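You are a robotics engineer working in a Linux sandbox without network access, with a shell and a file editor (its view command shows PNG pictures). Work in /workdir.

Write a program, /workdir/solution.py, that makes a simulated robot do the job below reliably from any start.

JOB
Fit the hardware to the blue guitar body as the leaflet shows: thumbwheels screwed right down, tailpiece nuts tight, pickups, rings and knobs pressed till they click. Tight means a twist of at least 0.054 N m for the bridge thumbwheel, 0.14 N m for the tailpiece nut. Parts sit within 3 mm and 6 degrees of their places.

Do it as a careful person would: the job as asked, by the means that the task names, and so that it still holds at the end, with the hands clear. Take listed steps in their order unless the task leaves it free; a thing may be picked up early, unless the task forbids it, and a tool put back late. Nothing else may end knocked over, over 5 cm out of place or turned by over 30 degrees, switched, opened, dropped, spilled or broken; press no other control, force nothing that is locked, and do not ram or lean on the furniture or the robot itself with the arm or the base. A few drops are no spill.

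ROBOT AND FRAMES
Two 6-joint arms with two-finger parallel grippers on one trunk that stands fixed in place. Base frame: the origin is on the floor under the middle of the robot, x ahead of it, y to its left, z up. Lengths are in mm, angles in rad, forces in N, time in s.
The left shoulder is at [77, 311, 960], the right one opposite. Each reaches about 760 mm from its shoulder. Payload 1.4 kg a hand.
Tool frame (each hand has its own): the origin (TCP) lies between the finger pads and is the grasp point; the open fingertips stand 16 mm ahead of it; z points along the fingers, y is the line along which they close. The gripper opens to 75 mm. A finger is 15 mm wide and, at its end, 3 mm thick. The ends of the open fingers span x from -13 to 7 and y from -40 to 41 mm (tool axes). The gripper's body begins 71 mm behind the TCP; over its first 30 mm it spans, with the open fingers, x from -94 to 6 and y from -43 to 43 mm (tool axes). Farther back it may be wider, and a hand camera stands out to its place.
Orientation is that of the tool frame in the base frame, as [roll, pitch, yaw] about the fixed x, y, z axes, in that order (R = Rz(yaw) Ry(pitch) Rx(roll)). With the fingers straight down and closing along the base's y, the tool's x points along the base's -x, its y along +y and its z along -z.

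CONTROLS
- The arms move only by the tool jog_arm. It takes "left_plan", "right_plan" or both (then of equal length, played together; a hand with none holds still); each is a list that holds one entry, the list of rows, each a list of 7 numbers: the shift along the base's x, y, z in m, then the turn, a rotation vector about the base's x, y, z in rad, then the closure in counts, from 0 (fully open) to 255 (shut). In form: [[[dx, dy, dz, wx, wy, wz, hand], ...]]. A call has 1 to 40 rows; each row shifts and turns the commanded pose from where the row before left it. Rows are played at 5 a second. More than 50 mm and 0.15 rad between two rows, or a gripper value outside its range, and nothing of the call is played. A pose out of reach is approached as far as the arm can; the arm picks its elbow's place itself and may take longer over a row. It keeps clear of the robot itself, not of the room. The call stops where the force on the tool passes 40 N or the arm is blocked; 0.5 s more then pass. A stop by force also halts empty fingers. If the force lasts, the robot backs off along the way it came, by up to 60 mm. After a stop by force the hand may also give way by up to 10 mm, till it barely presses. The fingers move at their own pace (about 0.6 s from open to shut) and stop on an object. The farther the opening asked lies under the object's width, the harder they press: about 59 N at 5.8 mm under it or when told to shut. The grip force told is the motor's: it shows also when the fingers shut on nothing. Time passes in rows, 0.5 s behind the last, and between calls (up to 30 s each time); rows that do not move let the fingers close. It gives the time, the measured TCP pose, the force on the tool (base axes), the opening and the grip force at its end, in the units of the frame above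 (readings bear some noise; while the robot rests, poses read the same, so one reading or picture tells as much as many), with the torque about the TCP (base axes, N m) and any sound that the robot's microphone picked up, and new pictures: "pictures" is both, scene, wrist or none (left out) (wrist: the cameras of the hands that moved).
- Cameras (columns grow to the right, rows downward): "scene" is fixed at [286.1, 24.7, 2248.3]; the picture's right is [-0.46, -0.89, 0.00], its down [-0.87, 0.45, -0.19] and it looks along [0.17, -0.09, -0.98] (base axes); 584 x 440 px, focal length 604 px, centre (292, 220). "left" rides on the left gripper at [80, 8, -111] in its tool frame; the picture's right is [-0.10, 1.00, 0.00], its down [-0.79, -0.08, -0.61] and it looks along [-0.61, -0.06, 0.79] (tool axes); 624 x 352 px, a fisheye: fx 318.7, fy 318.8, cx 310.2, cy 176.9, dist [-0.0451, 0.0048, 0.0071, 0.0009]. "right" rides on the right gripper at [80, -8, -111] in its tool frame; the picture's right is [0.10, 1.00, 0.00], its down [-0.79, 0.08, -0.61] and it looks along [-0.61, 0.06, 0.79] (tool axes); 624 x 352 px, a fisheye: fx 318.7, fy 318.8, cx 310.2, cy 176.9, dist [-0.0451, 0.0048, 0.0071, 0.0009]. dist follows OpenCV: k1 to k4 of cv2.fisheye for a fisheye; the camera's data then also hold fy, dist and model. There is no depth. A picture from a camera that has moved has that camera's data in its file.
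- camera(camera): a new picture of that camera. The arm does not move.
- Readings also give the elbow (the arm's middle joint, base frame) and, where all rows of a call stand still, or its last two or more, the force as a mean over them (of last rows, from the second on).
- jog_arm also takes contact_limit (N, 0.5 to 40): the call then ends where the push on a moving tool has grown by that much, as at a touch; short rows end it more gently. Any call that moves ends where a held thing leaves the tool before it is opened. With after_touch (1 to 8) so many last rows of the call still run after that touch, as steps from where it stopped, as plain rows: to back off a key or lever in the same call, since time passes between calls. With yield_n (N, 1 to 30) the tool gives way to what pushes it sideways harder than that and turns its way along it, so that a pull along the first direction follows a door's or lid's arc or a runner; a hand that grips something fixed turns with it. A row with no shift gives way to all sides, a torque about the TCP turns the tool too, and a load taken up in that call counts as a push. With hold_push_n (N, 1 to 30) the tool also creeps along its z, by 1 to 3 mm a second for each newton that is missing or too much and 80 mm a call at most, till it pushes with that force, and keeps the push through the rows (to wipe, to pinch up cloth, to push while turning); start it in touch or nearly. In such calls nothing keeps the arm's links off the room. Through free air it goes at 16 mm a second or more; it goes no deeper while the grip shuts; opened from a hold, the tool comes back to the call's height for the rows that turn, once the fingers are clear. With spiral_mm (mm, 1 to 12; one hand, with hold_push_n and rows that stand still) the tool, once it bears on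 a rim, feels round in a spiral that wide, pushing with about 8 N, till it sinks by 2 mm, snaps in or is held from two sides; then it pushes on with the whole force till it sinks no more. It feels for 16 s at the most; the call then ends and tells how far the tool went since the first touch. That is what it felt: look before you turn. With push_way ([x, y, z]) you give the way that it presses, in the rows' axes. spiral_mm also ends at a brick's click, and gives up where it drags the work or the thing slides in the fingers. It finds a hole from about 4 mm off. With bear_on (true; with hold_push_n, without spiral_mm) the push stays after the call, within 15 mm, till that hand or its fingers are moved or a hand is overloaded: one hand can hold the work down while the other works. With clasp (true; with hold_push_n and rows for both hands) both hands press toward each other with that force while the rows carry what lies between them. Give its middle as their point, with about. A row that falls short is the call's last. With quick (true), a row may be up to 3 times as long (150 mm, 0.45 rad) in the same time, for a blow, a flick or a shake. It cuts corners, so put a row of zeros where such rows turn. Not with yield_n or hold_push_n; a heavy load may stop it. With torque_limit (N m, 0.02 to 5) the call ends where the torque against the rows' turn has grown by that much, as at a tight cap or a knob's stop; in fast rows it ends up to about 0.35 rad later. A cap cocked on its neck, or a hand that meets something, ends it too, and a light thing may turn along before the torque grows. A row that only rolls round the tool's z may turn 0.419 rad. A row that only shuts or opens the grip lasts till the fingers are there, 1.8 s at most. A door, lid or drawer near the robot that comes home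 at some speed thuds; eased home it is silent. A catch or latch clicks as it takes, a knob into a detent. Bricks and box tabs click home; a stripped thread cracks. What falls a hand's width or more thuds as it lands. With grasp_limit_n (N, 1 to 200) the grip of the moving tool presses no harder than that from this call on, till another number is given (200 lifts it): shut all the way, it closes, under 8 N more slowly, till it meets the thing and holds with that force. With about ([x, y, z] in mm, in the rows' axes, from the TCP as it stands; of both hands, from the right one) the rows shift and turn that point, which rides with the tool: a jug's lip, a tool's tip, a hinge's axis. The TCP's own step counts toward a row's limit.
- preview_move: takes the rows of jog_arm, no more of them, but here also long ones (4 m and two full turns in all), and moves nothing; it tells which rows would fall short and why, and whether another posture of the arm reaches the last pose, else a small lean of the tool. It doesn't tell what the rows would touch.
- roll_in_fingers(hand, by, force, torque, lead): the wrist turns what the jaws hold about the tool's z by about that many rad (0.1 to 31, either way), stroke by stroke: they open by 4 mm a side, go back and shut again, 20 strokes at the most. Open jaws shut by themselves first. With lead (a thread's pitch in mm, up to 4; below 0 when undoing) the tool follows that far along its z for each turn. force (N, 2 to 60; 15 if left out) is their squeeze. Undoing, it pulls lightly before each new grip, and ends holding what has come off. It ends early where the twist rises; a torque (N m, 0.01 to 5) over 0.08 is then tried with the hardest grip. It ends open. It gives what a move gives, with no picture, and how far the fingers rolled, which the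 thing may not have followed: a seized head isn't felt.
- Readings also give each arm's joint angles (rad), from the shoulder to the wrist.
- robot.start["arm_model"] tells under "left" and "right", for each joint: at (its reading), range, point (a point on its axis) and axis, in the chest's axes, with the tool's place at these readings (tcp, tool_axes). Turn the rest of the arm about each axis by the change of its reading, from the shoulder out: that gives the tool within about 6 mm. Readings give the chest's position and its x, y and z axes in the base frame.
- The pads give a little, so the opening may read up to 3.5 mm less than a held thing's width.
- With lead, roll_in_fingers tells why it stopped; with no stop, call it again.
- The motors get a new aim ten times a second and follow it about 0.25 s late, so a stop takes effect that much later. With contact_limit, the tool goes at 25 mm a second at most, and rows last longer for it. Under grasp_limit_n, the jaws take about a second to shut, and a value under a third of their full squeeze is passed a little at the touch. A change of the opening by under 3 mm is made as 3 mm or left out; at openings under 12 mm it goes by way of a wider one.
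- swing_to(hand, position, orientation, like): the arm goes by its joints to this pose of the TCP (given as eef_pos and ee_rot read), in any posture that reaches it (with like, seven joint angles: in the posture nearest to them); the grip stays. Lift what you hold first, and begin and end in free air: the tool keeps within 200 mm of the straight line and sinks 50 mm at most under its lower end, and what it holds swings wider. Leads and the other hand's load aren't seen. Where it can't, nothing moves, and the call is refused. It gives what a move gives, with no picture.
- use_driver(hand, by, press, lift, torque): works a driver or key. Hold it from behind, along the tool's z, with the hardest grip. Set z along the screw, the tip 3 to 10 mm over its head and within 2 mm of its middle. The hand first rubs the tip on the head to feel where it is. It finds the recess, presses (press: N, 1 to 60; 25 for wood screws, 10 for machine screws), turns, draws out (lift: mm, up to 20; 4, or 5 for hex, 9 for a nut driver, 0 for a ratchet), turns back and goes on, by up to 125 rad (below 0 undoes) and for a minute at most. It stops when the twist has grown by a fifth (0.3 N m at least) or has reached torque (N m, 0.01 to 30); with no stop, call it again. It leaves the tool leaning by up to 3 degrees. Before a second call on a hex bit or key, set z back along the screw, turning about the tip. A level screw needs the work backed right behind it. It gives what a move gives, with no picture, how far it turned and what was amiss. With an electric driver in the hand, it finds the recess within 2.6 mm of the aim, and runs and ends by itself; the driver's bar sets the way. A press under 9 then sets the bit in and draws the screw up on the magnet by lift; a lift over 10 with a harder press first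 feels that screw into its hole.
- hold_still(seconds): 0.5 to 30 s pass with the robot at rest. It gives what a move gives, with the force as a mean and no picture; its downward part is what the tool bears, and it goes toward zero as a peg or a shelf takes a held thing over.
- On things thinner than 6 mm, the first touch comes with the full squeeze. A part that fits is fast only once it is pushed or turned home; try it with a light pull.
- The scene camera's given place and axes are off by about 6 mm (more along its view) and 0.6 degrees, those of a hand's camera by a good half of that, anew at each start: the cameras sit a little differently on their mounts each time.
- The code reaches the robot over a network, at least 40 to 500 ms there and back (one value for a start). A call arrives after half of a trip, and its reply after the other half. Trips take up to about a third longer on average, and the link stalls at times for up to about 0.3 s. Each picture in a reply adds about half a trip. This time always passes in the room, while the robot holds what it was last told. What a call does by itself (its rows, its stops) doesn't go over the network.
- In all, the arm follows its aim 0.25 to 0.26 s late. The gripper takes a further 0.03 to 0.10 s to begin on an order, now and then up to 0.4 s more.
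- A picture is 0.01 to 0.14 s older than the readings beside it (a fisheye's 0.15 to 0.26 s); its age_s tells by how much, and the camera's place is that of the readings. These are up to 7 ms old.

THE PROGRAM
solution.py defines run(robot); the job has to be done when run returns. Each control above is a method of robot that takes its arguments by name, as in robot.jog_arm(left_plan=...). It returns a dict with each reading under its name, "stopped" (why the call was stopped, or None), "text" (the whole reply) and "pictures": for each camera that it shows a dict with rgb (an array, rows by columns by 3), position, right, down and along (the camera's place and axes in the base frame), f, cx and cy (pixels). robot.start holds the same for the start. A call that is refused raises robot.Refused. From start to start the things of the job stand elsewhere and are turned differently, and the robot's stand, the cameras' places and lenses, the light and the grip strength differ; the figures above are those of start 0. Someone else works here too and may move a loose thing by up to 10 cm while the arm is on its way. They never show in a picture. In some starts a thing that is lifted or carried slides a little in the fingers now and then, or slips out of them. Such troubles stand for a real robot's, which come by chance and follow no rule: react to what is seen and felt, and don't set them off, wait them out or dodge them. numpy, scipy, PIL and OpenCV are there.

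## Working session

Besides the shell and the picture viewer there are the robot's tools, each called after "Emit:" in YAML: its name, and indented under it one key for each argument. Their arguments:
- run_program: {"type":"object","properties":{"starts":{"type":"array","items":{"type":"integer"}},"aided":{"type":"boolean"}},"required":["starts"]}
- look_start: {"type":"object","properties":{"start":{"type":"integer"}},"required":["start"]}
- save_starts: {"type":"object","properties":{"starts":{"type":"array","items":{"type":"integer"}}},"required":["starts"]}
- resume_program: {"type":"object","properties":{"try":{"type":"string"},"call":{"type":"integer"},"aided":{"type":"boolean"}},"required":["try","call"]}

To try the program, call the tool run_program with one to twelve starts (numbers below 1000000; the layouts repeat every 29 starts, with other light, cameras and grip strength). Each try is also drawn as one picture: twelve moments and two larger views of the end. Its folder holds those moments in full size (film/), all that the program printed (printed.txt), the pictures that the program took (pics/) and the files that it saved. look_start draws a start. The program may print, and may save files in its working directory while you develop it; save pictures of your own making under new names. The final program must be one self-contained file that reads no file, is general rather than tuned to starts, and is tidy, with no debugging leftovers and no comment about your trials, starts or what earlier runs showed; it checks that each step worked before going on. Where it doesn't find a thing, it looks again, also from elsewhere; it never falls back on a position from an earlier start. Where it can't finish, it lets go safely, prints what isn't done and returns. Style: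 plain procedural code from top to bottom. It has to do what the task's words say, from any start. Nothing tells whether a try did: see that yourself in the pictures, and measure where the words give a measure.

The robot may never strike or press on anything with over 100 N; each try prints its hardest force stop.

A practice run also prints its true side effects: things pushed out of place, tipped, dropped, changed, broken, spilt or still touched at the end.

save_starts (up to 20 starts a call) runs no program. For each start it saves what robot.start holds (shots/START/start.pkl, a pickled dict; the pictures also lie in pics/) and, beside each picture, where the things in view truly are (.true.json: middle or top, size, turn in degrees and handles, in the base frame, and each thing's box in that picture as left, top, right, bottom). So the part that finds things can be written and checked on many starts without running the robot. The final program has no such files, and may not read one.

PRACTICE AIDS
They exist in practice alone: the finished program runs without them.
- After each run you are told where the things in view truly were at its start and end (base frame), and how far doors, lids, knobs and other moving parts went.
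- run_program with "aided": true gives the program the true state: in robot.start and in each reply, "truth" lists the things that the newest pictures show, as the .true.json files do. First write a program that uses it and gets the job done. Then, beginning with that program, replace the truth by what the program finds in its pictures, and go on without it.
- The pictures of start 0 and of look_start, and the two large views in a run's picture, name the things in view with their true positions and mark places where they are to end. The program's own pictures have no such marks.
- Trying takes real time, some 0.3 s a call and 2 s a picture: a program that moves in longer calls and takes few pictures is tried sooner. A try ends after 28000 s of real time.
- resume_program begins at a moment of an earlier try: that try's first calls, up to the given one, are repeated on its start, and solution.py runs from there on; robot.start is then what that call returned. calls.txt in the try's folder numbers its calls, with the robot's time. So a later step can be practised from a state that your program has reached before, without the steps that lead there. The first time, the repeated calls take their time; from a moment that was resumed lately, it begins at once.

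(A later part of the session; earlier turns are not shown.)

```bash
cd /workdir; cat src/c_see.py src/d_body.py
```

```text
# ---------------------------------------------------------------- edge models
# An edge model is a function of the camera's place in a thing's frame. It gives rows of: point (3),
# direction along the edge (3), direction across it (3) and the colour channel that rises across it.

ANY, BINDING, CAVITY, METAL, BRIGHT = range(5)
CHANNELS = np.array([[0, 0, 0], [0.6, 0.3, -0.1], [0.6, -0.3, -0.7], [1, 0, -1], [1 / 3] * 3], np.float32)

# The body's frame lies in its top face; y runs from the neck to the tail.
OUTLINE = np.array([
    OUTLINE_POINTS])
BRIDGE_CAVITY, NECK_CAVITY = np.array([0.0, 13.55, 0.0]), np.array([0.0, -81.75, 0.0])
STUDS = np.array([[41.4, 109.0, 0.0], [-41.0, 109.0, 0.0]])
POSTS = np.array([[37.35, 61.65, 0.0], [-37.0, 61.65, 0.0]])
POTS = np.array([[-78.05, 159.3, 0.0], [-127.5, 139.1, 0.0], [-83.2, 58.75, 0.0], [-133.55, 83.9, 0.0]])
STUD_TOP, POST_TOP, POT_TOP = 28.7, 21.7, 13.1
TABLE_Z, TRAY_Z, BODY_Z = 740.0, 746.0, 785.3

# A finger's outline as its camera sees it: x, distance from the pad's face and z, in the tool's frame.
FINGER = np.array([(8.14, 21.8, -52.32), (6.31, 7.18, -12.19), (6.09, 2.5, 14.96), (5.34, 0.17, 15.95),
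                   (-5.42, 0.18, 15.96), (-18.87, 0.15, 0.7), (-42.91, 1.76, -26.55)])


def edge_rows(points, along, across, channel):
    return np.c_[points, np.broadcast_to(along, points.shape), np.broadcast_to(across, points.shape),
                 np.full(len(points), channel)]


def straight_edge(start, end, across, channel, count):
    start, end = np.array(start, float), np.array(end, float)
    share = (np.arange(count)[:, None] + 0.5) / count * 0.92 + 0.04
    return edge_rows(start + share * (end - start), unit(end - start), across, channel)


def rim_edge(middle, radius, angles, channel):
    out = np.c_[np.cos(angles), np.sin(angles), 0 * angles]
    return edge_rows(middle + radius * out, np.cross(UP, out), -out, channel)


def flank_edges(foot, radius, low, high, eye, channel, count):
    """The two sides of an upright cylinder as seen from the eye."""
    away = foot[:2] - eye[:2]
    rows = []
    for side in (1, -1):
        angle = np.arctan2(away[1], away[0]) + side * (np.pi / 2 + np.arcsin(min(radius / np.hypot(*away), 1)))
        out = np.array([np.cos(angle), np.sin(angle), 0])
        rows.append(straight_edge(foot + radius * out + low * UP, foot + radius * out + high * UP, -out, channel, count))
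    return np.vstack(rows)


def body_outline():
    length = np.r_[0, np.cumsum(np.linalg.norm(np.diff(OUTLINE, axis=0), axis=1))]
    curve, at = CubicSpline(length, np.c_[OUTLINE, 0 * length]), np.arange(2, length[-1], 4.0)
    along = unit(curve(at, 1))
    return edge_rows(curve(at), along, np.cross(along, UP), BINDING)


BODY_OUTLINE = body_outline()


def body_edges(body, eye):
    """The outline, and those cavities and pins that are still bare."""
    rows = [BODY_OUTLINE, straight_edge((-27.1, -120.2, 0), (26.8, -120.2, 0), (0, -1, 0), CAVITY, 14)]
    rows += [straight_edge((x, -120.2, 0), (x, -185, 0), (-np.sign(x), 0, 0), CAVITY, 14) for x in (-27.1, 26.8)]

    def bare(place):
        return all(np.linalg.norm(place[:2] - covered[:2]) > 1 for covered in body['covered'])

    for middle in filter(bare, (BRIDGE_CAVITY, NECK_CAVITY)):
        for side in (1, -1):
            corner = side * np.array([35.66, 19.65, 0])
            rows.append(straight_edge(middle + corner, middle + corner * (-1, 1, 0), (0, -side, 0), CAVITY, 20))
            rows.append(straight_edge(middle + corner, middle + corner * (1, -1, 0), (-side, 0, 0), CAVITY, 12))
    for pins, radius, top in ((STUDS, 3.95, STUD_TOP), (POSTS, 2.1, POST_TOP), (POTS, 2.75, POT_TOP)):
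        for foot in filter(bare, pins):
            away = np.arctan2(foot[1] - eye[1], foot[0] - eye[0])
            rows.append(flank_edges(foot, radius, 0.45 * top, top - 1, eye, METAL, 6))
            rows.append(rim_edge(foot + top * UP, radius - 0.6, away + np.array([-0.4, 0, 0.4]), METAL))
    return np.vstack(rows)


def finger_edges(width):
    rows = []
    for side in (1, -1):
        corners = (FINGER + (0, width / 2, 0)) * (1, side, 1)
        for k, count in enumerate((10, 8, 1, 2, 10, 4) if width > 20 else (10, 8, 1)):
            rows.append(straight_edge(corners[k], corners[k + 1], (0, side if k < 2 else -side, 2 * (1 < k < 4)), BRIGHT, count))
    return np.vstack(rows)


# ---------------------------------------------------------------- fitting edge models to pictures

def find_edges(picture, camera, rows, reach):
    """Seeks each model edge within `reach` pixels. Gives the pixels, normals, weights and what is in view."""
    view = inverse(camera)
    points = carry(view, rows[:, :3])
    uv = pixels(picture, points)
    along = unit(pixels(picture, points + 0.1 * rows[:, 3:6] @ view[:3, :3].T) - uv)
    normal = along[:, ::-1] * (1, -1)
    normal *= np.sign(np.sum(normal * (pixels(picture, points + 0.1 * rows[:, 6:9] @ view[:3, :3].T) - uv), 1))[:, None]
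    offsets = np.arange(-reach - 1, reach + 1.01, 0.5)
    image = picture.setdefault('float', picture['rgb'].astype(np.float32))
    profile = sum(sample(image, (uv + a * along)[:, None] + offsets[:, None] * normal[:, None]) for a in (-1, 0, 1)) / 3
    rise, offsets = profile[:, 4:] - profile[:, :-4], offsets[2:-2]
    channel = rows[:, 9].astype(int)
    rise = np.where((channel == ANY)[:, None], np.linalg.norm(rise, axis=2), np.sum(rise * CHANNELS[channel][:, None], 2))
    best = np.argmax(np.minimum(rise, 40 + 0.2 * rise) * (1 - 0.3 * (offsets / reach) ** 2), 1)
    inner = best.clip(1, len(offsets) - 2)
    before, peak, after = (rise[np.arange(len(rows)), inner + k] for k in (-1, 0, 1))
    offset = offsets[inner] + 0.5 * np.clip(0.5 * (before - after) / np.minimum(before - 2 * peak + after, -1e-3), -1, 1)
    visible = in_view(picture, uv) & (points[:, 2] > 20)
    weight = visible * (best == inner) * (peak > 12) * np.minimum(peak / 40, 1)
    return uv + offset[:, None] * normal, normal, weight, visible


def edge_misses(picture, camera, rows, found, normal):
    """Each edge's miss in pixels, and its change with a shift and turn of the camera in the model's frame."""
    view = inverse(camera)
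    points = carry(view, rows[:, :3])
    uv = pixels(picture, points)
    slope = np.stack([np.sum((pixels(picture, points + 0.05 * axis) - uv) * normal, 1) / 0.05 for axis in view[:3, :3].T], 1)
    return np.sum((found - uv) * normal, 1), -np.c_[slope, np.cross(rows[:, :3], slope)]


def fit_edges(picture, model, camera, spread, start, reaches):
    """Fits the camera's pose in a model's frame, given a guess and the spread about it.

    Gives the change, what the edges tell about it, and the numbers of edges matched and in view.
    """
    prior, d = np.linalg.inv(spread), start.copy()
    for reach in reaches:
        rows = model((twist(d) @ camera)[:3, 3])
        found, normal, weight, visible = find_edges(picture, twist(d) @ camera, rows, reach)
        for k in range(3):
            miss, J = edge_misses(picture, twist(d) @ camera, rows, found, normal)
            trust = 2 * weight / (1 + (miss / max(0.7, reach / (2 + k))) ** 2) ** 2
            told = (J.T * trust) @ J
            d = untwist(twist(np.linalg.solve(told + prior, J.T @ (trust * miss) - prior @ d)) @ twist(d))
    return d, told, np.sum((weight > 0) * np.exp(-(miss / 1.2) ** 2)), visible.sum()


def calibrate_mount(arm, views):
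    """Corrects the camera's place on the hand from pictures of the fingers at several openings."""
    prior = np.diag([3.0 ** -2] * 3 + [0.005 ** -2] * 3)
    stated = mount = arm['mount']
    for reach in (18, 14, 10, 8, 6, 4, 3, 3, 3):
        lever = np.eye(6)
        lever[:3, 3:] = np.cross(np.eye(3), mount[:3, 3]).T
        told, pull = prior.copy(), prior @ step_between(mount, stated)
        for picture, width in views:
            rows = finger_edges(width)
            found, normal, weight, _ = find_edges(picture, mount, rows, reach)
            miss, J = edge_misses(picture, mount, rows, found, normal)
            J, trust = J @ np.linalg.inv(lever), 8 * weight / (1 + (3 * miss / reach) ** 2) ** 2
            told, pull = told + (J.T * trust) @ J, pull + J.T @ (trust * miss)
        mount = stepped(mount, np.linalg.solve(told, pull))
    arm['mount'] = mount


def hand_shadow(arm, picture):
    """The pixels that the fingers and their carriage hide."""
    shapes = [[(x, y, z) for x, z in ((6, -60), (20, -100)) for y in np.linspace(-65, 65, 9)]]
    for side in (1, -1):
        corners = np.r_[FINGER, [(-60, 1, -55), (8, 0, -60), (8, 30, -62)]]
        shapes.append((corners + (0, arm['width'] / 2, 0)) * (1, side, 1))
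    hidden = np.zeros(picture['rgb'].shape[:2], np.uint8)
    for shape in shapes:
        cv2.fillConvexPoly(hidden, cv2.convexHull(np.int32(np.round(pixels(picture, carry(inverse(arm['mount']), shape))))), 1)
    return cv2.dilate(hidden, cv2.getStructuringElement(cv2.MORPH_ELLIPSE, (9, 9)))


def picture_of(arm):
    """The hand camera's picture of this moment."""
    if arm['picture'] is None:
        arm['picture'] = arm['world']['robot'].camera(camera=arm['hand'])['pictures'][arm['hand']]
    if 'hidden' not in arm['picture']:
        arm['picture']['hidden'] = hand_shadow(arm, arm['picture'])
    return arm['picture']


# ---------------------------------------------------------------- the filter

def adjoint(T):
    """Carries a small shift and turn from T's frame into the frame that T is given in."""
    out = np.kron(np.eye(2), T[:3, :3])
    out[:3, 3:] = np.cross(T[:3, 3], T[:3, :3].T).T
    return out


def tool_change(arm):
    """How the tool's pose, in its own frame, changes with the filter state."""
    T, J = jacobian(arm, true_joints(arm))
    H = np.zeros((6, STATES))
    H[:, arm['slot']] = np.kron(np.eye(2), T[:3, :3].T) @ J @ error_terms(arm, arm['q'])
    H[:, arm['slot']][:, :6] = adjoint(inverse(T) @ WORK_MIDDLE)
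    return H


def reset_spread(world, thing, spread):
    slot = thing['slot']
    world['spread'][slot] = world['spread'][:, slot] = 0
    world['spread'][slot, slot] = np.diag(np.square(spread))


def widen_spread(world, thing, spread):
    world['spread'][thing['slot'], thing['slot']] += np.diag(np.square(spread))


def track(arm, thing, tries=1, enough=0.5, again=2):
    """Finds a thing near its expected place in the hand's picture, and corrects what is known.

    Gives the share of its edges that matched, or 0 if it is not there.
    """
    world, picture = arm['world'], picture_of(arm)
    held = arm['held'] is thing
    hand = inverse(thing['pose']) if held else inverse(thing['pose']) @ tool(arm)
    camera = hand @ arm['mount']
    H = np.zeros((6, STATES)) if held else adjoint(hand) @ tool_change(arm)
    H[:, thing['slot']] = -np.eye(6)
    noise = adjoint(camera) @ np.diag([0.08 ** 2] * 3 + [0.0004 ** 2] * 3) @ adjoint(camera).T
    spread = H @ world['spread'] @ H.T + noise + np.diag([0.08 ** 2] * 3 + [0.0003 ** 2] * 3)

    def model(eye):
        return thing['edges'](thing, eye)

    rows = model(camera[:3, 3])
    found, normal, _, visible = find_edges(picture, camera, rows, 1)
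    if visible.sum() < thing['fewest']:
        return 0
    J = edge_misses(picture, camera, rows, found, normal)[1][visible]
    doubt = np.sqrt(np.percentile(np.sum(J @ spread * J, 1), 80))
    reaches = [r for r in (20, 14, 9, 6, 4) if r < min(2.5 * doubt + 4, thing['farthest'] if again == 2 else 7)] + [3, 2.5, 2.5]
    draws = np.random.default_rng(0).multivariate_normal(np.zeros(6), spread, tries, method='eigh')
    draws[0], best = 0, None
    for start in draws:
        d, told, matched, seen = fit_edges(picture, model, camera, spread, start, reaches)
        score = matched - 0.5 * d @ np.linalg.solve(spread, d)
        if best is None or score > best[0]:
            best = score, d, told, matched / max(seen, thing['fewest'])
        if best[3] > 0.8:
            break
    _, d, told, share = best
    if share < enough:
        return 0
    prior = np.linalg.inv(spread)
    gain = world['spread'] @ H.T @ prior
    world['state'] += gain @ d
    for other in filter(None, (world['body'], world['part'])):
        other['pose'] = other['pose'] @ twist(world['state'][other['slot']])
    world['state'][BODY_SLOT:] = 0
    if again and (np.linalg.norm(d[:3]) > 4 or np.linalg.norm(d[3:]) > 0.02):
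        return track(arm, thing, 1, enough, again - 1)
    world['spread'] -= gain @ (spread - np.linalg.inv(prior + told)) @ gain.T
    world['spread'] = (world['spread'] + world['spread'].T) / 2
    return share


def new_world(robot):
    spread = np.diag(np.r_[ARM_SPREAD, ARM_SPREAD, np.zeros(12)] ** 2)
    body = dict(edges=body_edges, slot=slice(BODY_SLOT, BODY_SLOT + 6), covered=[], fewest=80, farthest=21, pose=None)
    world = dict(robot=robot, state=np.zeros(STATES), spread=spread, body=body, part=None, clicks=0, fitted=[])
    for hand in ARM_SLOT:
        world[hand] = new_arm(world, hand)
    return world


# ---------------------------------------------------------------- finding the body

SIDE = {'left': 1, 'right': -1}


def azimuth(arm, place):
    away = np.asarray(place)[:2] - arm['points'][0, :2]
    return np.arctan2(away[1], away[0])


def pinch_pose(place, tip, yaw, lean, roll=0.0):
    """The hand's pose with its pads on the upright through `place` and its lowest point `tip` above it."""
    pads = place + (tip + 5.9 * np.cos(lean) + 5.7 * np.sin(lean)) * UP
    return pose(pads, yaw * UP) @ pose(turn=(roll, 0, 0)) @ hand_pose((0, 0, 0), 0, lean) @ pose((0, 0, -10))


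def least_lean(arm, place, tips, yaw, lowest=0.0, roll=0.0):
    """The smallest lean with which the hand reaches these heights over a place, or None."""
    for lean in np.arange(lowest, 48 * DEG, 2 * DEG):
        if all(within_reach(arm, pinch_pose(place, tip, yaw, lean, roll)) for tip in tips):
            return lean
    return None


def plan_view(picture, camera, corner, shape, height, scale):
    """The picture drawn on a level plane, rows along x and columns along y, and what is in view of it."""
    x, y = np.indices(shape) * scale
    points = carry(inverse(camera), np.stack([corner[0] + x, corner[1] + y, height + 0 * x], -1))
    uv = pixels(picture, points)
    return sample(picture['rgb'].astype(np.float32), uv), in_view(picture, uv) & (points[..., 2] > 20)


def match_shape(picture, camera, rows, height, area, scale, period, count):
    """The best scores and poses of a flat edge model on a level plane, within an area given by two corners.

    Directions count as doubled angles, so that edges match whichever of their sides is the brighter.
    """
    corner, shape = np.array(area[0], float), np.int32(np.subtract(area[1], area[0]) / scale)
    image, seen = plan_view(picture, camera, corner, shape, height, scale)
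    slope_x, slope_y = np.gradient(cv2.GaussianBlur(image, (0, 0), 0.7), axis=(0, 1))
    lines = seen * np.sum((slope_x + 1j * slope_y) ** 2, 2) / (np.sum(slope_x ** 2 + slope_y ** 2, 2) + 100)
    maps = np.float32([lines.real, lines.imag, seen])
    half = int(np.linalg.norm(rows[:, :2], axis=1).max() / scale) + 2
    best, best_yaw = np.zeros(shape), np.zeros(shape)
    for yaw in np.linspace(0, period, int(period * half / 2) + 1, endpoint=False):
        x, y = np.int32(carry(pose(turn=yaw * UP), rows[:, :3])[:, :2].T / scale + half + 0.5)
        across = 2 * (np.arctan2(rows[:, 7], rows[:, 6]) + yaw)
        sums = []
        for values, weights in zip(maps, (np.cos(across), np.sin(across), 1)):
            kernel = np.zeros((2 * half + 1,) * 2, np.float32)
            np.add.at(kernel, (x, y), weights)
            sums.append(cv2.filter2D(values, -1, kernel, borderType=cv2.BORDER_CONSTANT))
        score = (sums[0] + sums[1]) / np.maximum(sums[2], 0.75 * len(rows))
        best, best_yaw = np.maximum(best, score), np.where(score > best, yaw, best_yaw)
    peaks = [tuple(peak) for peak in np.argwhere((best > 0.25) & (best == cv2.dilate(best, np.ones((9, 9)))))]
    peaks.sort(key=lambda peak: -best[peak])
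    return [(best[peak], pose((*(corner + scale * np.array(peak)), height), best_yaw[peak] * UP)) for peak in peaks[:count]]


def guess_body(body, picture, camera):
    rows = body_edges(body, 1000 * UP)
    matches = match_shape(picture, camera, rows[rows[:, 2] == 0], BODY_Z, ((100, -600), (1000, 600)), 3.0, 2 * np.pi, 1)
    return [T for _, T in matches]


def viewpoint(arm, place, target, lean=0.2):
    """A hand pose at this place whose camera faces the target."""
    away = np.asarray(target)[:2] - np.asarray(place)[:2]
    return hand_pose(place, np.arctan2(away[1], away[0]), lean)


def park(arm):
    rise(arm, 880)
    move(arm, hand_pose((330, SIDE[arm['hand']] * 390, 950), 0, 0.1))
    swing(arm, arm['command'])


def calibrate_camera(arm):
    move(arm, hand_pose((400, SIDE[arm['hand']] * 130, 900), -SIDE[arm['hand']] * 0.45, 0))
    views = []
    for opening in (50, 25, 0, 75):
        set_jaws(arm, opening)
        set_jaws(arm, opening, picture=True)
        views.append((arm['picture'], arm['width']))
    calibrate_mount(arm, views)


def find_body(arm):
    """Finds the body with the scene camera's help, or else with the hand's camera alone."""
    world, body, side = arm['world'], arm['world']['body'], SIDE[arm['hand']]
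    for place in ((400, 120, 940), (380, 20, 960), (420, 220, 920), (340, 100, 1000)):
        park(arm)
        scene = world['robot'].camera(camera='scene')['pictures']['scene']
        guesses = guess_body(body, scene, stated_camera(scene))
        target = guesses[0][:3, 3] if guesses else (600, 0)
        move(arm, viewpoint(arm, np.multiply(place, (1, side, 1)), target, 0.1), picture=True)
        for body['pose'] in guesses + guess_body(body, picture_of(arm), tool(arm) @ arm['mount']):
            reset_spread(world, body, (15, 15, 0.5, 0.001, 0.001, 0.05))
            if track(arm, body, tries=25, enough=0.65):
                return True
    return False


def learn_arm(arm):
    """Looks at the body from several poses, which tells the arm's errors."""
    body, side, seen = arm['world']['body'], SIDE[arm['hand']], 0
    for place, turn, lean in (((400, 100, 930), 0, 0.1), ((470, 180, 880), 0.35, 0.4), ((440, 0, 870), -0.3, 0.35),
                              ((370, 40, 860), 0.4, 0.05)):
        place = np.multiply(place, (1, side, 1)) + (0, 0.5 * body['pose'][1, 3], 0)
        view = viewpoint(arm, place, body['pose'][:3, 3], lean)
        view = hand_pose(place, heading(view) + np.pi + side * turn, lean)
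        if within_reach(arm, view):
            move(arm, view, picture=True)
            seen += track(arm, body, tries=25, enough=0.65) > 0
    return seen >= 2
```

```bash
cd /workdir; cat src/e_parts.py src/f_work.py src/g_find.py
```

```text
# ---------------------------------------------------------------- the parts
# A part's frame lies in the middle of its foot, with x along its length. Shapes: a drum is (radius, low, high),
# a disc (x, y, height, radius), a plate (half length, half width, height), a box also has its low height.

POLES = [(x, y) for x in (-25.5, -15.3, -5.1, 5.1, 15.3, 25.5) for y in (-9, 9)]
KINDS = {
    'thumbwheel': dict(hand='left', width=20.5, top=6, tip=-2.5, mouth=POST_TOP, rest=5.0, home=2.7, twist=0.054,
                       pitch=0.8, squeeze=40, peg=753, drums=[(10.25, 0.5, 6)], discs=[(0, 0, 6, 10.25), (0, 0, 6, 3.3)]),
    'nut': dict(hand='left', width=18.6, top=15, tip=7, mouth=STUD_TOP, rest=25.0, home=17.5, twist=0.14,
                pitch=1.25, squeeze=200, dark=False, drums=[(9.3, 0, 13)], discs=[(0, 0, 15, 7.9), (0, 0, 14.2, 9.3)]),
    'black knob': dict(hand='left', width=24.5, top=16, tip=7, mouth=POT_TOP, rest=3.0, home=1.8, straddle=0,
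                       dark=True, drums=[(12.2, 0, 13)], discs=[(0, 0, 15.3, 12.15)]),
    'gold knob': dict(hand='left', width=24.5, top=16, tip=7, mouth=POT_TOP, rest=3.0, home=1.8, straddle=0,
                      dark=False, drums=[(12.4, 0, 13)], discs=[(0, 0, 14.8, 12.3), (0, 0, 16, 8.95)]),
    'tailpiece': dict(hand='right', width=19.2, top=14, tip=2.5, mouth=STUD_TOP, rest=4.0, home=4.0,
                      boxes=[(52.3, 9.6, 11.4, 0)], discs=[(x, 0, 11.4, 4.7) for x in (-41.2, 41.2)]),
    'bridge': dict(hand='right', width=13.6, top=14, tip=2.5, mouth=POST_TOP, rest=8.7, home=8.7,
                   sure=1.0, boxes=[(44.2, 6.8, 9.4, 0)], discs=[(x, 0, 9.4, 3.1) for x in (-37.1, 37.1)]),
    'ring': dict(hand='right', width=46, top=8, tip=1.5, mouth=11.5, rest=1.2, home=0, straddle=41,
                 boxes=[(45, 23, 6.9, 0)], plates=[(35.5, 19.4, 6.9)]),
    'black pickup': dict(hand='right', width=38, top=28, tip=17, mouth=0, rest=-15.3, home=-16.5, straddle=0,
                         dark=True, boxes=[(33, 18.8, 26.9, 0.4)], discs=[(x, y, 27.5, 2.3) for x, y in POLES]),
    'silver pickup': dict(hand='right', width=38, top=28, tip=17, mouth=0, rest=-15.3, home=-16.5, straddle=0,
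                          dark=False, sure=0.74, boxes=[(33.9, 18.7, 26.5, 1.6)], discs=[(x, y, 27.5, 2.3) for x, y in POLES])}


def plate_edges(half_x, half_y, height, facing=None):
    """The sides of a level rectangle; with `facing`, only those turned toward that point."""
    rows = [np.zeros((0, 10))]
    corners = np.array([(1, 1), (-1, 1), (-1, -1), (1, -1), (1, 1)]) * (half_x, half_y)
    for start, end in zip(corners, corners[1:]):
        out = np.cross(unit(np.r_[end - start, 0]), UP)
        if facing is None or (facing[:2] - start) @ out[:2] > 20:
            count = max(6, int(np.linalg.norm(end - start) / 4))
            rows.append(straight_edge(np.r_[start, height], np.r_[end, height], -out, ANY, count))
    return np.vstack(rows)


def part_edges(part, eye):
    kind, rows = KINDS[part['kind']], []
    for x, y, height, radius in kind.get('discs', []):
        count = 24 if radius > 6 else 16 if radius > 3 else 8
        rows.append(rim_edge((x, y, height), radius, np.arange(count) * 2 * np.pi / count, ANY))
    for radius, low, high in kind.get('drums', []):
        rows.append(flank_edges(np.zeros(3), radius, low, high, eye, ANY, 5))
        rows.append(rim_edge(low * UP, radius, np.arctan2(eye[1], eye[0]) + np.linspace(-1.3, 1.3, 10), ANY))
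    for half_x, half_y, height, low in kind.get('boxes', []):
        rows += [plate_edges(half_x, half_y, height), plate_edges(half_x, half_y, low, eye)]
    rows += [plate_edges(*plate) for plate in kind.get('plates', [])]
    return np.vstack(rows)


def new_part(world, kind, T):
    world['part'] = dict(kind=kind, edges=part_edges, slot=slice(PART_SLOT, STATES), fewest=16, farthest=15, pose=T)
    return world['part']


def is_round(kind):
    return 'drums' in KINDS[kind]


# ---------------------------------------------------------------- guided moves

def seek(arm, thing, spreads, enough):
    """Tracks a thing, allowing in turn for ever larger moves of it. Gives the share of matched edges."""
    world = arm['world']
    for spread, tries in spreads:
        known = world['spread'].copy()
        widen_spread(world, thing, spread)
        share = track(arm, thing, tries, enough)
        if share:
            return share
        world['spread'] = known
    return 0


def look(arm, doubt=0.1):
    """Corrects what is known of the arm and the body by the hand's picture."""
    spreads = [(np.array([1, 1, 0, 0, 0, 0.006]) * mm, tries) for mm, tries in ((doubt, 4), (doubt + 3, 10), (doubt + 10, 25))]
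    return seek(arm, arm['world']['body'], spreads, 0.62)


def on_body(world, place):
    return carry(world['body']['pose'], place)


def go_and_look(arm, goal):
    """Goes to the pose that `goal()` gives and sees the body from there; if it is gone, finds it anew."""
    for _ in range(3):
        aimed = goal()
        move(arm, shifted(aimed, max(tool(arm)[2, 3] - aimed[2, 3], 0) * UP), aimed, picture=True)
        if not look(arm):
            print('BODY LOST')  # dbg
            snap(arm, 'lost')  # dbg
            find_body(arm)
        elif np.linalg.norm(goal()[:3, 3] - aimed[:3, 3]) < 15:
            return True
    return False


def push_on(arm):
    return arm['reply'][arm['hand'] + '_contact_force'][2]


def glide(arm, goal, stride=12.0, picture=False, trim=0):
    """Goes to a true pose, with each joint's command led ahead by what its friction holds back."""
    q = readings_for(arm, goal)[0]
    commands = line(arm['command'], chain(arm, q + trim + FRICTION * np.tanh((q - arm['q']) / (0.4 * DEG)))[0], stride)
    play(arm, commands + commands[-1:] * picture, picture)
    return q - arm['q']


def settle(arm, goal, tolerance, tries=6):
    """Glides to a true pose till the miss forward, sideways and upward is within the tolerance. Gives the miss."""
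    trim = np.zeros(6)
    for attempt in range(tries):
        trim += 0.5 * (attempt > 0) * glide(arm, goal, trim=trim)
        miss = step_between(tool(arm), goal)[:3] @ pose(turn=heading(goal) * UP)[:3, :3]
        print('      settle', miss)  # dbg
        if (np.abs(miss) < tolerance).all() or (miss[2] < -3 and push_on(arm) > 4):
            break
    return miss


def loaded(arm, shift, force):
    """The present command, changed so that the tool shifts and then exerts the force."""
    here = tool(arm)
    return stepped(arm['command'], step_between(command_for(arm, here), command_for(arm, shifted(here, shift), force)))


def pull_body(arm, shift):
    """Slides the body over the table by its near stud, which also turns it."""
    world, body = arm['world'], arm['world']['body']
    yaw = azimuth(arm, on_body(world, STUDS[1]))
    lean = least_lean(arm, on_body(world, STUDS[1]), (8, 45), yaw, 25 * DEG)
    if lean is None or not go_and_look(arm, lambda: hand_pose(on_body(world, STUDS[1] + 54 * UP), yaw, lean)):
        return
    set_jaws(arm, 30)
    stud, middle = on_body(world, STUDS[1] + 24 * UP), body['pose'][:3, 3]
    settle(arm, hand_pose(stud, yaw, lean), (2.5, 2.5, 2))
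    set_jaws(arm, 0, grasp_limit_n=200)
    body['pose'] = pose(middle + shift, np.cross(stud - middle, shift)[2] / 205 ** 2 * UP) @ pose(-middle) @ body['pose']
    way = on_body(world, STUDS[1] + 24 * UP) - stud
    play(arm, [command_for(arm, hand_pose(stud + share * way, yaw + 0.2 * share, lean), unit(shift) * min(10, 30 * share))
               for share in np.arange(1, 13) / 12])
    move(arm, tool(arm))
    set_jaws(arm, 30)
    move(arm, shifted(tool(arm), 35 * UP), picture=True)
    if not look(arm, 8):
        find_body(arm)


# ---------------------------------------------------------------- finding the parts

# Where a hand looks from: ahead of the robot, and to its own side of where the body lay.
TRAY_VIEWS = [(350, 345), (500, 345), (350, 450), (490, 450)]
OTHER_VIEWS = [(510, 395), (420, 300), (300, 400), (420, 540), (570, 330), (560, 470), (450, 220), (300, 230)]
BODY_VIEWS = [(400, 120), (260, 100), (400, 0), (260, 0), (400, -100)]
AROUND = np.arange(-180, 180, 15) * DEG


def looks_dark(picture, camera, kind):
    """Whether a part's top is black rather than metal. The camera's pose is given in the part's frame."""
    ring = rim_edge(kind['top'] * UP, 0.27 * kind['width'], np.arange(12) * np.pi / 6, ANY)[:, :3]
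    red, _, blue = np.median(sample(picture['rgb'], pixels(picture, carry(inverse(camera), ring))), 0)
    return red < 0.7 * np.percentile(picture['rgb'][picture['hidden'] == 0, 0], 80) and blue > 0.38 * red


def sight_parts(picture, camera, hand, area, floor):
    """The parts that stand on a floor in this area, as (score, kind, pose). Each place goes to its best match."""
    matches = []
    for name, kind in KINDS.items():
        if kind['hand'] != hand:
            continue
        part = dict(kind=name)
        rows = part_edges(part, np.array([1, 0, 1000]))
        rows = rows[(rows[:, 2] > rows[:, 2].max() - 2) & (rows[:, 5] == 0)]
        top, foot = rows[:, 2].mean(), max(floor, kind.get('peg', 0))
        scale, period = (1.0, 0) if is_round(name) else (1.3, np.pi)
        spread = np.diag(np.square([1.5, 1.5, 1.5, 0.002, 0.002, 0.01 * period + 1e-4]))
        for score, T in match_shape(picture, camera, rows, foot + top, area, scale, period, 8):
            eye = inverse(shifted(T, -top * UP)) @ camera
            d, _, matched, seen = fit_edges(picture, lambda at: part_edges(part, at), eye, spread, np.zeros(6), (3, 2.5, 2.5))
            eye, whole = twist(d) @ eye, len(part_edges(part, eye[:3, 3]))
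            if kind.get('dark') in (None, looks_dark(picture, eye, kind)):
                matches.append((matched / max(seen, 0.9 * whole) + 0.4 * score, name, camera @ inverse(eye)))
    winners = []
    for match in sorted(matches, key=lambda match: -match[0]):
        if not any(overlap(match, winner) for winner in winners):
            winners.append(match)
    return winners


def overlap(match, other):
    widths = KINDS[match[1]]['width'] + KINDS[other[1]]['width']
    off = np.abs(inverse(other[2]) @ match[2])[:2, 3]
    return np.hypot(*off) < 0.45 * widths if is_round(other[1]) else (off < (55, 0.45 * widths)).all()


def felt_around(picture, camera, foot, radii):
    """Which spots on circles about a part show a tray's green or red felt, and which are in sight at all."""
    out = np.c_[np.cos(AROUND), np.sin(AROUND), 0 * AROUND]
    uv = pixels(picture, carry(inverse(camera), foot + np.multiply.outer(radii, out)))
    red, green, _ = np.moveaxis(sample(picture['rgb'], uv) + 1.0, -1, 0)
    seen = in_view(picture, uv) & (out[:, :2] @ unit((foot - camera[:3, 3])[:2]) < 0.7)
    return seen & ((green / red - red / 850 > 0.73) | (green / red + red / 850 < 0.7)), seen


def crowding(part, yaw):
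    """How much a tray beside the part is in the fingers' way at this yaw of the hand, from 0 to 1."""
    in_way = np.sin(AROUND - yaw) ** 2 + 0.4 * np.maximum(np.cos(AROUND - yaw), 0)
    return part['beside'] @ in_way / (part['beside'].sum() + 1)


def over_body(world, point):
    x, y, _ = carry(inverse(world['body']['pose']), point)
    return cv2.pointPolygonTest(np.float32(OUTLINE), (x, y), False) > 0


def loose_part(arm, kind, floor):
    """A part of this kind that the hand's picture shows loose on the table's level or on the body, or None."""
    world, picture, camera = arm['world'], picture_of(arm), tool(arm) @ arm['mount']
    eye, area = camera[:3, 3], tool(arm)[:2, 3] + np.array([(-120, -200), (220, 200)])
    width, top = KINDS[kind]['width'], KINDS[kind]['top']
    for score, name, T in sight_parts(picture, camera, arm['hand'], area, floor):
        ray = (T[:3, 3] + top * UP - eye) / (T[2, 3] + top - eye[2])
        fitted = any(np.linalg.norm(on_body(world, place)[:2] - T[:2, 3]) < 12 for place in world['fitted'])
        if name != kind or score < KINDS[kind].get('sure', 0.85) or fitted:
            continue
        if over_body(world, eye + ray * (BODY_Z + top - eye[2])) != (floor == BODY_Z):
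            continue
        felt, seen = felt_around(picture, camera, np.r_[T[:2, 3], floor], width / 2 + np.arange(4, 23, 3))
        if floor == TRAY_Z and felt[:3].sum() < 0.33 * seen[:3].sum():
            floor = TABLE_Z
        foot = KINDS[kind].get('peg', floor) if floor == TRAY_Z else floor
        part = new_part(world, kind, pose(eye + ray * (foot + top - eye[2]) - top * UP, heading(T) * UP))
        part.update(floor=floor, beside=felt.mean(0) * (floor == TABLE_Z))
        reset_spread(world, part, (4, 4, 1.2 + (foot > floor), 0.002, 0.002, 1e-4 if is_round(kind) else 0.03))
        print('FOUND', kind, round(score, 2), part['pose'][:3, 3], round(felt[:3].sum() / seen[:3].sum(), 2), arm['reply']['time'])  # dbg
        return part
    return None


def find_part(arm, kind, first):
    """Looks for a loose part over the tray, beginning with one of the views, then around it and on the body."""
    world, first = arm['world'], first % len(TRAY_VIEWS)
    for view in TRAY_VIEWS[first:] + TRAY_VIEWS[:first] + OTHER_VIEWS + BODY_VIEWS:
        place = (view[0], world['middle'] + SIDE[arm['hand']] * view[1], 860)
        poses = [T for T in (hand_pose(place, 0, lean) for lean in np.arange(0.1, 0.7, 0.05)) if within_reach(arm, T)]
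        if not poses:
            continue
        rise(arm)
        arm['grip'] = closure(75)
        move(arm, poses[0], picture=True)
        look(arm)
        snap(arm, 'over', kind=kind, view=view)  # dbg
        part = loose_part(arm, kind, TRAY_Z) or view in BODY_VIEWS and loose_part(arm, kind, BODY_Z)
        if part:
            return part
    return None
```

```bash
cd /workdir; cat src/h_fit.py src/i_job.py
```

```text
# ---------------------------------------------------------------- taking a part

def see_part(arm, slip=0.2):
    """Tracks the part in work, which may have slid. Gives its share of matched edges."""
    free = np.array([1, 0.05, 1, 0.002, 0.04, 0.002]) if arm['held'] else np.array([1, 1, 0, 0, 0, 0.01])
    share = seek(arm, arm['world']['part'], [(free * slip, 4), (free * (slip + 3), 16)], 0.42)
    snap(arm, 'part %.2f' % share)  # dbg
    return share


def holds(arm):
    return arm['held'] is not None and abs(arm['width'] + 0.8 - KINDS[arm['held']['kind']]['width']) < 2.2


def placing_yaw(arm, kind, place):
    toward = azimuth(arm, on_body(arm['world'], place))
    return toward if is_round(kind) else toward + wrapped(heading(arm['world']['body']['pose']) - toward, np.pi)


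def grasps_for(arm, part, place):
    """The hand's yaw, lean and roll that serve both to take the part and to fit it, the best first."""
    kind, foot = KINDS[part['kind']], part['pose'][:3, 3]
    heights = np.array([kind['rest'], kind['mouth'] + 25]) + kind['tip']
    lowest = least_lean(arm, on_body(arm['world'], place), heights, placing_yaw(arm, part['kind'], place))
    toward, grasps = azimuth(arm, foot), []
    yaws = np.arange(-90, 91, 30) * DEG if is_round(part['kind']) else heading(part['pose']) + np.array([0, np.pi])
    for yaw in wrapped(yaws) if lowest is not None else []:
        for roll in np.arange(0, 25, 5) * DEG * np.sign(toward - yaw):
            lean = least_lean(arm, foot, (kind['tip'], kind['tip'] + 45), yaw, lowest, roll)
            if lean is not None:
                cost = lean + 4 * abs(roll) + 0.2 * abs(yaw - toward) + 1.5 * crowding(part, yaw)
                grasps.append((cost, yaw, lean, roll))
                break
    return [grasp[1:] for grasp in sorted(grasps)]


def take(arm, part, yaw, lean, roll):
    """Picks the part up. Tells whether it is in the hand."""
    world, kind = arm['world'], KINDS[part['kind']]

    def grasp(height):
        turn = yaw if is_round(part['kind']) else yaw + wrapped(heading(part['pose']) - yaw, np.pi)
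        tip = max(kind['tip'], part['floor'] + 1.5 - part['pose'][2, 3])
        return pinch_pose(part['pose'][:3, 3], tip + height, turn, lean, roll)

    arm['grip'] = closure(kind['width'] + 24)
    for height in (55, kind['top'] - kind['tip'] + 10):
        move(arm, grasp(height), picture=True)
        look(arm)
        if not see_part(arm):
            return False
        print('   Z', part['pose'][:3, 3], part['floor'], tr(arm, part['kind']))  # dbg
    arm['grip'] = closure(kind['width'] + 12)
    settle(arm, grasp(height - 3), (2, 1.2, 3))
    if settle(arm, grasp(0), (1.5, 1.2, 1.2))[2] < -2.5:
        print('BLOCKED')  # dbg
        return False
    look(arm)
    if not see_part(arm):
        return False
    set_jaws(arm, 0, picture=True, grasp_limit_n=45)
    T = inverse(tool(arm)) @ part['pose']
    print('grip', arm['width'], u6(untwist(T))[:3])  # dbg
    up = unit(T[:3, 2] * (1, 0, 1))
    T[:3, :3], T[1, 3] = np.c_[np.cross((0, 1, 0), up), (0, 1, 0), up], 0
    part['pose'], part['taken'], arm['held'] = T, tool(arm), part
    reset_spread(world, part, (0.8, 0.2, 0.5, 0.004, 0.01, 0.004))
    if not holds(arm):
        return False
    see_part(arm)
    move(arm, shifted(tool(arm), 25 * UP), stride=8)
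    rise(arm)
    return holds(arm)


def let_go(arm):
    """Eases the arm, opens the fingers a little and draws them up."""
    move(arm, tool(arm))
    set_jaws(arm, max(arm['width'] + 11, 20))
    arm['held'] = arm['world']['part'] = None
    move(arm, shifted(tool(arm), 35 * UP), picture=True)


def put_back(arm):
    """Sets the held part down where it was taken."""
    taken = arm['held']['taken']
    rise(arm)
    move(arm, shifted(taken, (tool(arm)[2, 3] - taken[2, 3]) * UP), shifted(taken, 12 * UP))
    settle(arm, taken, (1.5, 1.5, 1))
    let_go(arm)


# ---------------------------------------------------------------- fitting a part

def aim(arm, seat, offset):
    """The tool's pose that holds the part at this offset from a pose on the body."""
    return arm['world']['body']['pose'] @ seat @ pose(offset) @ inverse(arm['held']['pose'])


def off_seat(arm, seat):
    return untwist(inverse(arm['world']['body']['pose'] @ seat) @ tool(arm) @ arm['held']['pose'])


def thread_on(arm, place):
    """Sets the held part over its pins or into its hole by touching down, and feeling about if it stays on top."""
    world, kind = arm['world'], KINDS[arm['held']['kind']]
    mouth, deep = kind['mouth'], max(kind['mouth'] - 6, (kind['mouth'] + kind['rest']) / 2 + 0.7)
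    yaw = placing_yaw(arm, arm['held']['kind'], place)
    seat = pose(place, (yaw - heading(world['body']['pose'])) * UP)
    forward = np.array([np.cos(yaw), np.sin(yaw), 0])
    if not go_and_look(arm, lambda: aim(arm, seat, (0, 0, max(mouth + 22, 32)))):
        return False
    see_part(arm, 1)
    ahead = 0.0
    for attempt, sideways in enumerate((0, 0, 0.8, -0.8, 0, 1.5, -1.5, 0.4, -0.4, 2.2, -2.2, 0)):
        glide(arm, aim(arm, seat, (0, sideways, mouth + 7)), picture=True)
        if not (holds(arm) and look(arm) and see_part(arm)):
            print('NOT SEEN', holds(arm))  # dbg
            return False
        settle(arm, aim(arm, seat, (ahead, sideways, mouth + 4.5)), (1.0, 0.6, 2.0))
        print('before', u6(off_seat(arm, seat)))  # dbg
        down = (mouth - 3 - off_seat(arm, seat)[2]) * UP
        touch, bear = loaded(arm, down, 0 * UP), loaded(arm, down, -4 * UP)
        play(arm, line(arm['command'], touch, 3) + line(touch, bear, 4))
        print('touch', u6(off_seat(arm, seat)))  # dbg
        landed = off_seat(arm, seat)
        if landed[2] > deep:
            ahead = np.clip(ahead - 0.7 * landed[0], -4, 4)
            stops = [shifted(bear, -np.sign(landed[0]) * along * forward) for along in (0, 8, -6, 0)]
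            play(arm, [command for start, end in zip(stops, stops[1:]) for command in line(start, end, 1.5)])
        look(arm)
        seen = see_part(arm, 0.5)
        print('peck', round(seen, 2), u6(off_seat(arm, seat)), u6(untwist(arm['held']['pose'])), tr(arm))  # dbg
        if off_seat(arm, seat)[2] < deep and np.hypot(*off_seat(arm, seat)[:2]) < 4 and holds(arm):
            print('ON', attempt)  # dbg
            for _ in range(2):
                if off_seat(arm, seat)[2] > kind['rest'] + 2:
                    play(arm, line(arm['command'], command_for(arm, aim(arm, seat, kind['rest'] * UP), -4 * UP), 4))
            print('down', u6(off_seat(arm, seat)))  # dbg
            return True
        play(arm, line(arm['command'], command_for(arm, tool(arm)), 8))
    return False


def sits_at(arm, kind, place, height):
    """Whether the part is seen level at this place and height, from where the hand is or from other sides."""
    world, yaw = arm['world'], placing_yaw(arm, kind, place)
    seat = pose(place + height * UP)
    for turn in (None, 0, 0.5, -0.5):
        if turn is not None:
            tip = KINDS[kind]['top'] + 25
            lean = least_lean(arm, on_body(world, seat[:3, 3]), [tip], yaw + turn)
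            arm['grip'] = closure(75)
            if lean is None or not go_and_look(arm, lambda: pinch_pose(on_body(world, seat[:3, 3]), tip, yaw + turn, lean)):
                continue
        look(arm)
        part = new_part(world, kind, world['body']['pose'] @ seat)
        reset_spread(world, part, (0.6, 0.6, 1.5, 0.005, 0.02, 0.01))
        share = track(arm, part, 8, 0.55)
        off = untwist(inverse(world['body']['pose'] @ seat) @ part['pose'])
        print('SEATED', kind, turn, round(share, 2), u6(off), tr(arm, kind))  # dbg
        snap(arm, 'seated %.2f' % share)  # dbg
        world['part'] = None
        if share and np.hypot(*off[:2]) < 2.5 and -2 < off[2] < 2.5 and np.hypot(*off[3:5]) < 3 * DEG:
            return True
    return False


def stroke_plan(arm, pin, tip):
    """The lean and the half sweep of the longest stroke that the hand can make about an upright pin."""
    toward = azimuth(arm, pin)
    for half in np.arange(1.8, 0.2, -0.15):
        leans = [least_lean(arm, pin, (tip, tip + 15), toward + side * half) for side in (1, -1)]
        if None not in leans and max(leans) <= (1.85 - half) * 0.5:
            if all(within_reach(arm, pinch_pose(pin, tip, toward + share * half, max(leans))) for share in (-1, 0, 1)):
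                return toward, max(leans), half
    return None


def screw_down(arm, kind, place):
    """Turns the part clockwise, stroke by stroke, till two grips in a row have met more than the twist asked."""
    world, hand, kind = arm['world'], arm['hand'], KINDS[kind]
    tip, opening = max(kind['tip'] - 1, -0.5), kind['width'] + 12
    plan = stroke_plan(arm, on_body(world, place), kind['rest'] + tip)
    if plan is None:
        return False
    toward, lean, half = plan
    print('PLAN', lean / DEG, half)  # dbg
    turned, firm, arm['grip'] = 0.0, 0, closure(opening)

    def grasp(share, lift=0.0):
        height = max(kind['rest'] - kind['pitch'] * turned / (2 * np.pi), kind['home'])
        return pinch_pose(on_body(world, place), height + tip + lift, toward + share * half, lean)

    def sweep(start, end):
        return [command_for(arm, grasp(share)) for share in np.linspace(start, end, int(abs(end - start) * half / 0.14) + 2)[1:]]

    if not go_and_look(arm, lambda: grasp(1, 28)):
        return False
    while turned < 2 * np.pi * (kind['rest'] - kind['home']) / kind['pitch'] + 12:
        settle(arm, grasp(1), (1.8, 1.8, 1.3), 4)
        set_jaws(arm, 0, grasp_limit_n=kind['squeeze'])
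        if abs(arm['width'] + 0.8 - kind['width']) > 2.2:
            print('NO GRIP', arm['width'])  # dbg
            return False
        reply = play(arm, sweep(1, -1), torque_limit=0.14)
        share = wrapped(heading(tool(arm)) + np.pi - toward) / half
        turned += max((1 - share) * half, 0.3)
        print('STROKE', arm['width'], 'turned %.2f' % (turned / 6.283), reply[hand + '_moment'], reply[hand + '_contact_force'], reply['time'])  # dbg
        twists = [0]
        if reply['stopped']:
            twists = []
            for _ in range(3):
                reply = play(arm, [arm['command'] @ pose(turn=0.035 * UP)] * 3)
                twists.append(-np.dot(reply[hand + '_moment'], tool(arm)[:3, 2]))
            print('TIGHT', np.array(twists), reply[hand + '_moment'], tr(arm, again=True))  # dbg
        firm = firm + 1 if np.mean(twists[-2:]) > kind['twist'] + 0.09 else 0
        set_jaws(arm, opening)
        if firm == 2:
            return True
        play(arm, line(arm['command'], command_for(arm, grasp(share))) + sweep(share, 1))
    return False


def bear_down(arm, gap):
    """Crosses a gap downward and presses harder and harder, till a click or as hard as the soft joints allow."""
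    world, clicks = arm['world'], arm['world']['clicks']
    most = min(30, 0.178 / np.abs(jacobian(arm, arm['q'])[1][2] / 1000 / STIFFNESS).max())
    commands = [loaded(arm, -gap * UP, -share * most * UP) for share in (0, 0.4, 0.6, 0.8, 1)]
    play(arm, line(arm['command'], commands[0], 3))
    for command in commands[1:]:
        reply = play(arm, line(arm['command'], command, 6) + [command])
        print('PUSH', round(most), push_on(arm), tool(arm)[:3, 3], tr(arm, None, True))  # dbg
        if world['clicks'] > clicks or reply['stopped'] or push_on(arm) < 5:
            break
    if not reply['stopped'] and push_on(arm) > 5:
        play(arm, line(arm['command'], commands[0], 12))
    arm['synced'] = False


def press_on(arm, kind, place):
    """Presses on the part's middle with the fingertips; for a ring they straddle the pickup."""
    world, spot = arm['world'], place + (KINDS[kind]['rest'] + KINDS[kind]['top']) * UP
    yaw = placing_yaw(arm, kind, place)
    lean = least_lean(arm, on_body(world, spot), (0, 20), yaw, 14 * DEG)

    def touch(height):
        return hand_pose(on_body(world, spot + height * UP), yaw, lean) @ pose((-5.3, 0, -16))

    arm['grip'] = closure(KINDS[kind]['straddle'])
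    if lean is not None and go_and_look(arm, lambda: touch(22)):
        gap = 6 - settle(arm, touch(4), (1.5, 0.8, 2))[2]
        bear_down(arm, gap)
        arm['grip'] = closure(50)
        move(arm, shifted(tool(arm), 40 * UP), picture=True)


# ---------------------------------------------------------------- the job

# The leaflet's steps: the part, its place on the body, and the pins or cavity that it hides.
STEPS = [('tailpiece', STUDS.mean(0), STUDS), ('thumbwheel', POSTS[0], []), ('thumbwheel', POSTS[1], []),
         ('bridge', POSTS.mean(0), POSTS), ('nut', STUDS[0], []), ('nut', STUDS[1], []),
         ('black pickup', BRIDGE_CAVITY, [BRIDGE_CAVITY]), ('silver pickup', NECK_CAVITY, [NECK_CAVITY]),
         ('ring', BRIDGE_CAVITY, []), ('ring', NECK_CAVITY, []),
         ('black knob', POTS[0], [POTS[0]]), ('black knob', POTS[1], [POTS[1]]),
         ('gold knob', POTS[2], [POTS[2]]), ('gold knob', POTS[3], [POTS[3]])]
PULL = np.array([-185.0, 0, 0])


def get_ready(world):
    """Finds the body, learns both arms' errors, and draws the body to where upright fingers reach it."""
    left, right, body = world['left'], world['right'], world['body']
    park(right)
    park(left)
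    calibrate_camera(left)
    if not find_body(left) or not (learn_arm(left) or learn_arm(left)):
        return False
    park(left)
    calibrate_camera(right)
    if not (learn_arm(right) or find_body(right) and learn_arm(right)):
        return False
    park(right)
    world['middle'], goal = body['pose'][1, 3], body['pose'][:3, 3] + PULL
    print('BODY', u6(untwist(body['pose'])))  # dbg
    for _ in range(6):
        way = (goal - body['pose'][:3, 3]) * (1, 1, 0)
        if way[0] > -25:
            return True
        pull_body(left, way / np.ceil(np.linalg.norm(way) / 85))
        print('pull', u6(untwist(body['pose'])))  # dbg
    return False


def set_on(arm, kind, place, hides):
    """Fetches a part and sets it loosely on its seat. One that doesn't go on is put back and taken anew."""
    body = arm['world']['body']
    for attempt in range(8):
        part = find_part(arm, kind, attempt)
        if part is None:
            return False
        grasps = grasps_for(arm, part, place)
        print('FETCH', kind, np.array(grasps[:2]).ravel() / DEG)  # dbg
        if not grasps or not take(arm, part, *grasps[attempt // 2 % len(grasps)]):
            print('TAKE FAILED', arm['width'])  # dbg
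            let_go(arm)
            continue
        on = thread_on(arm, place)
        if not on and holds(arm):
            print('PUT BACK')  # dbg
            put_back(arm)
            continue
        if on and kind == 'ring' and place[1] > 0:  # dbg
            set_jaws(arm, 0, grasp_limit_n=200); bear_down(arm, 1)  # dbg
        let_go(arm)
        if sits_at(arm, kind, place, KINDS[kind]['rest']) or on:
            body['covered'] += list(hides)
            return True
        print('LOST IT')  # dbg
    return False


def fit(arm, kind, place, hides):
    """Does one step of the leaflet and tells whether it is seen, felt or heard to be done."""
    world, clicks = arm['world'], arm['world']['clicks']
    if not set_on(arm, kind, place, hides):
        return False
    for _ in range(3):
        fast = True
        if 'twist' in KINDS[kind]:
            fast = screw_down(arm, kind, place)
            let_go(arm)
        elif 'straddle' in KINDS[kind] and world['clicks'] == clicks:
            press_on(arm, kind, place)
            fast = world['clicks'] > clicks
        if fast and sits_at(arm, kind, place, KINDS[kind]['home']):
            world['fitted'].append(place)
            return True
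        rise(arm)
    return False


def clear_away(arm):
    if holds(arm):
        put_back(arm)
    elif tool(arm)[2, 3] < 855:
        let_go(arm)
    park(arm)


def run(robot):
    world, done = new_world(robot), 0
    arm = world['left']
    try:
        for kind, place, hides in STEPS if get_ready(world) else []:
            if arm is not world[KINDS[kind]['hand']]:
                park(arm)
                arm = world[KINDS[kind]['hand']]
            if not fit(arm, kind, place, hides):
                break
            done += 1
    except robot.Refused as refusal:
        print('The robot refused a move:', refusal)
        arm.update(command=read_pose(arm['reply'], arm['hand']), synced=False)
    clear_away(arm)
    print('Not done: ' + ', '.join(step[0] for step in STEPS[done:]) if STEPS[done:] else 'All parts are fitted.')
```

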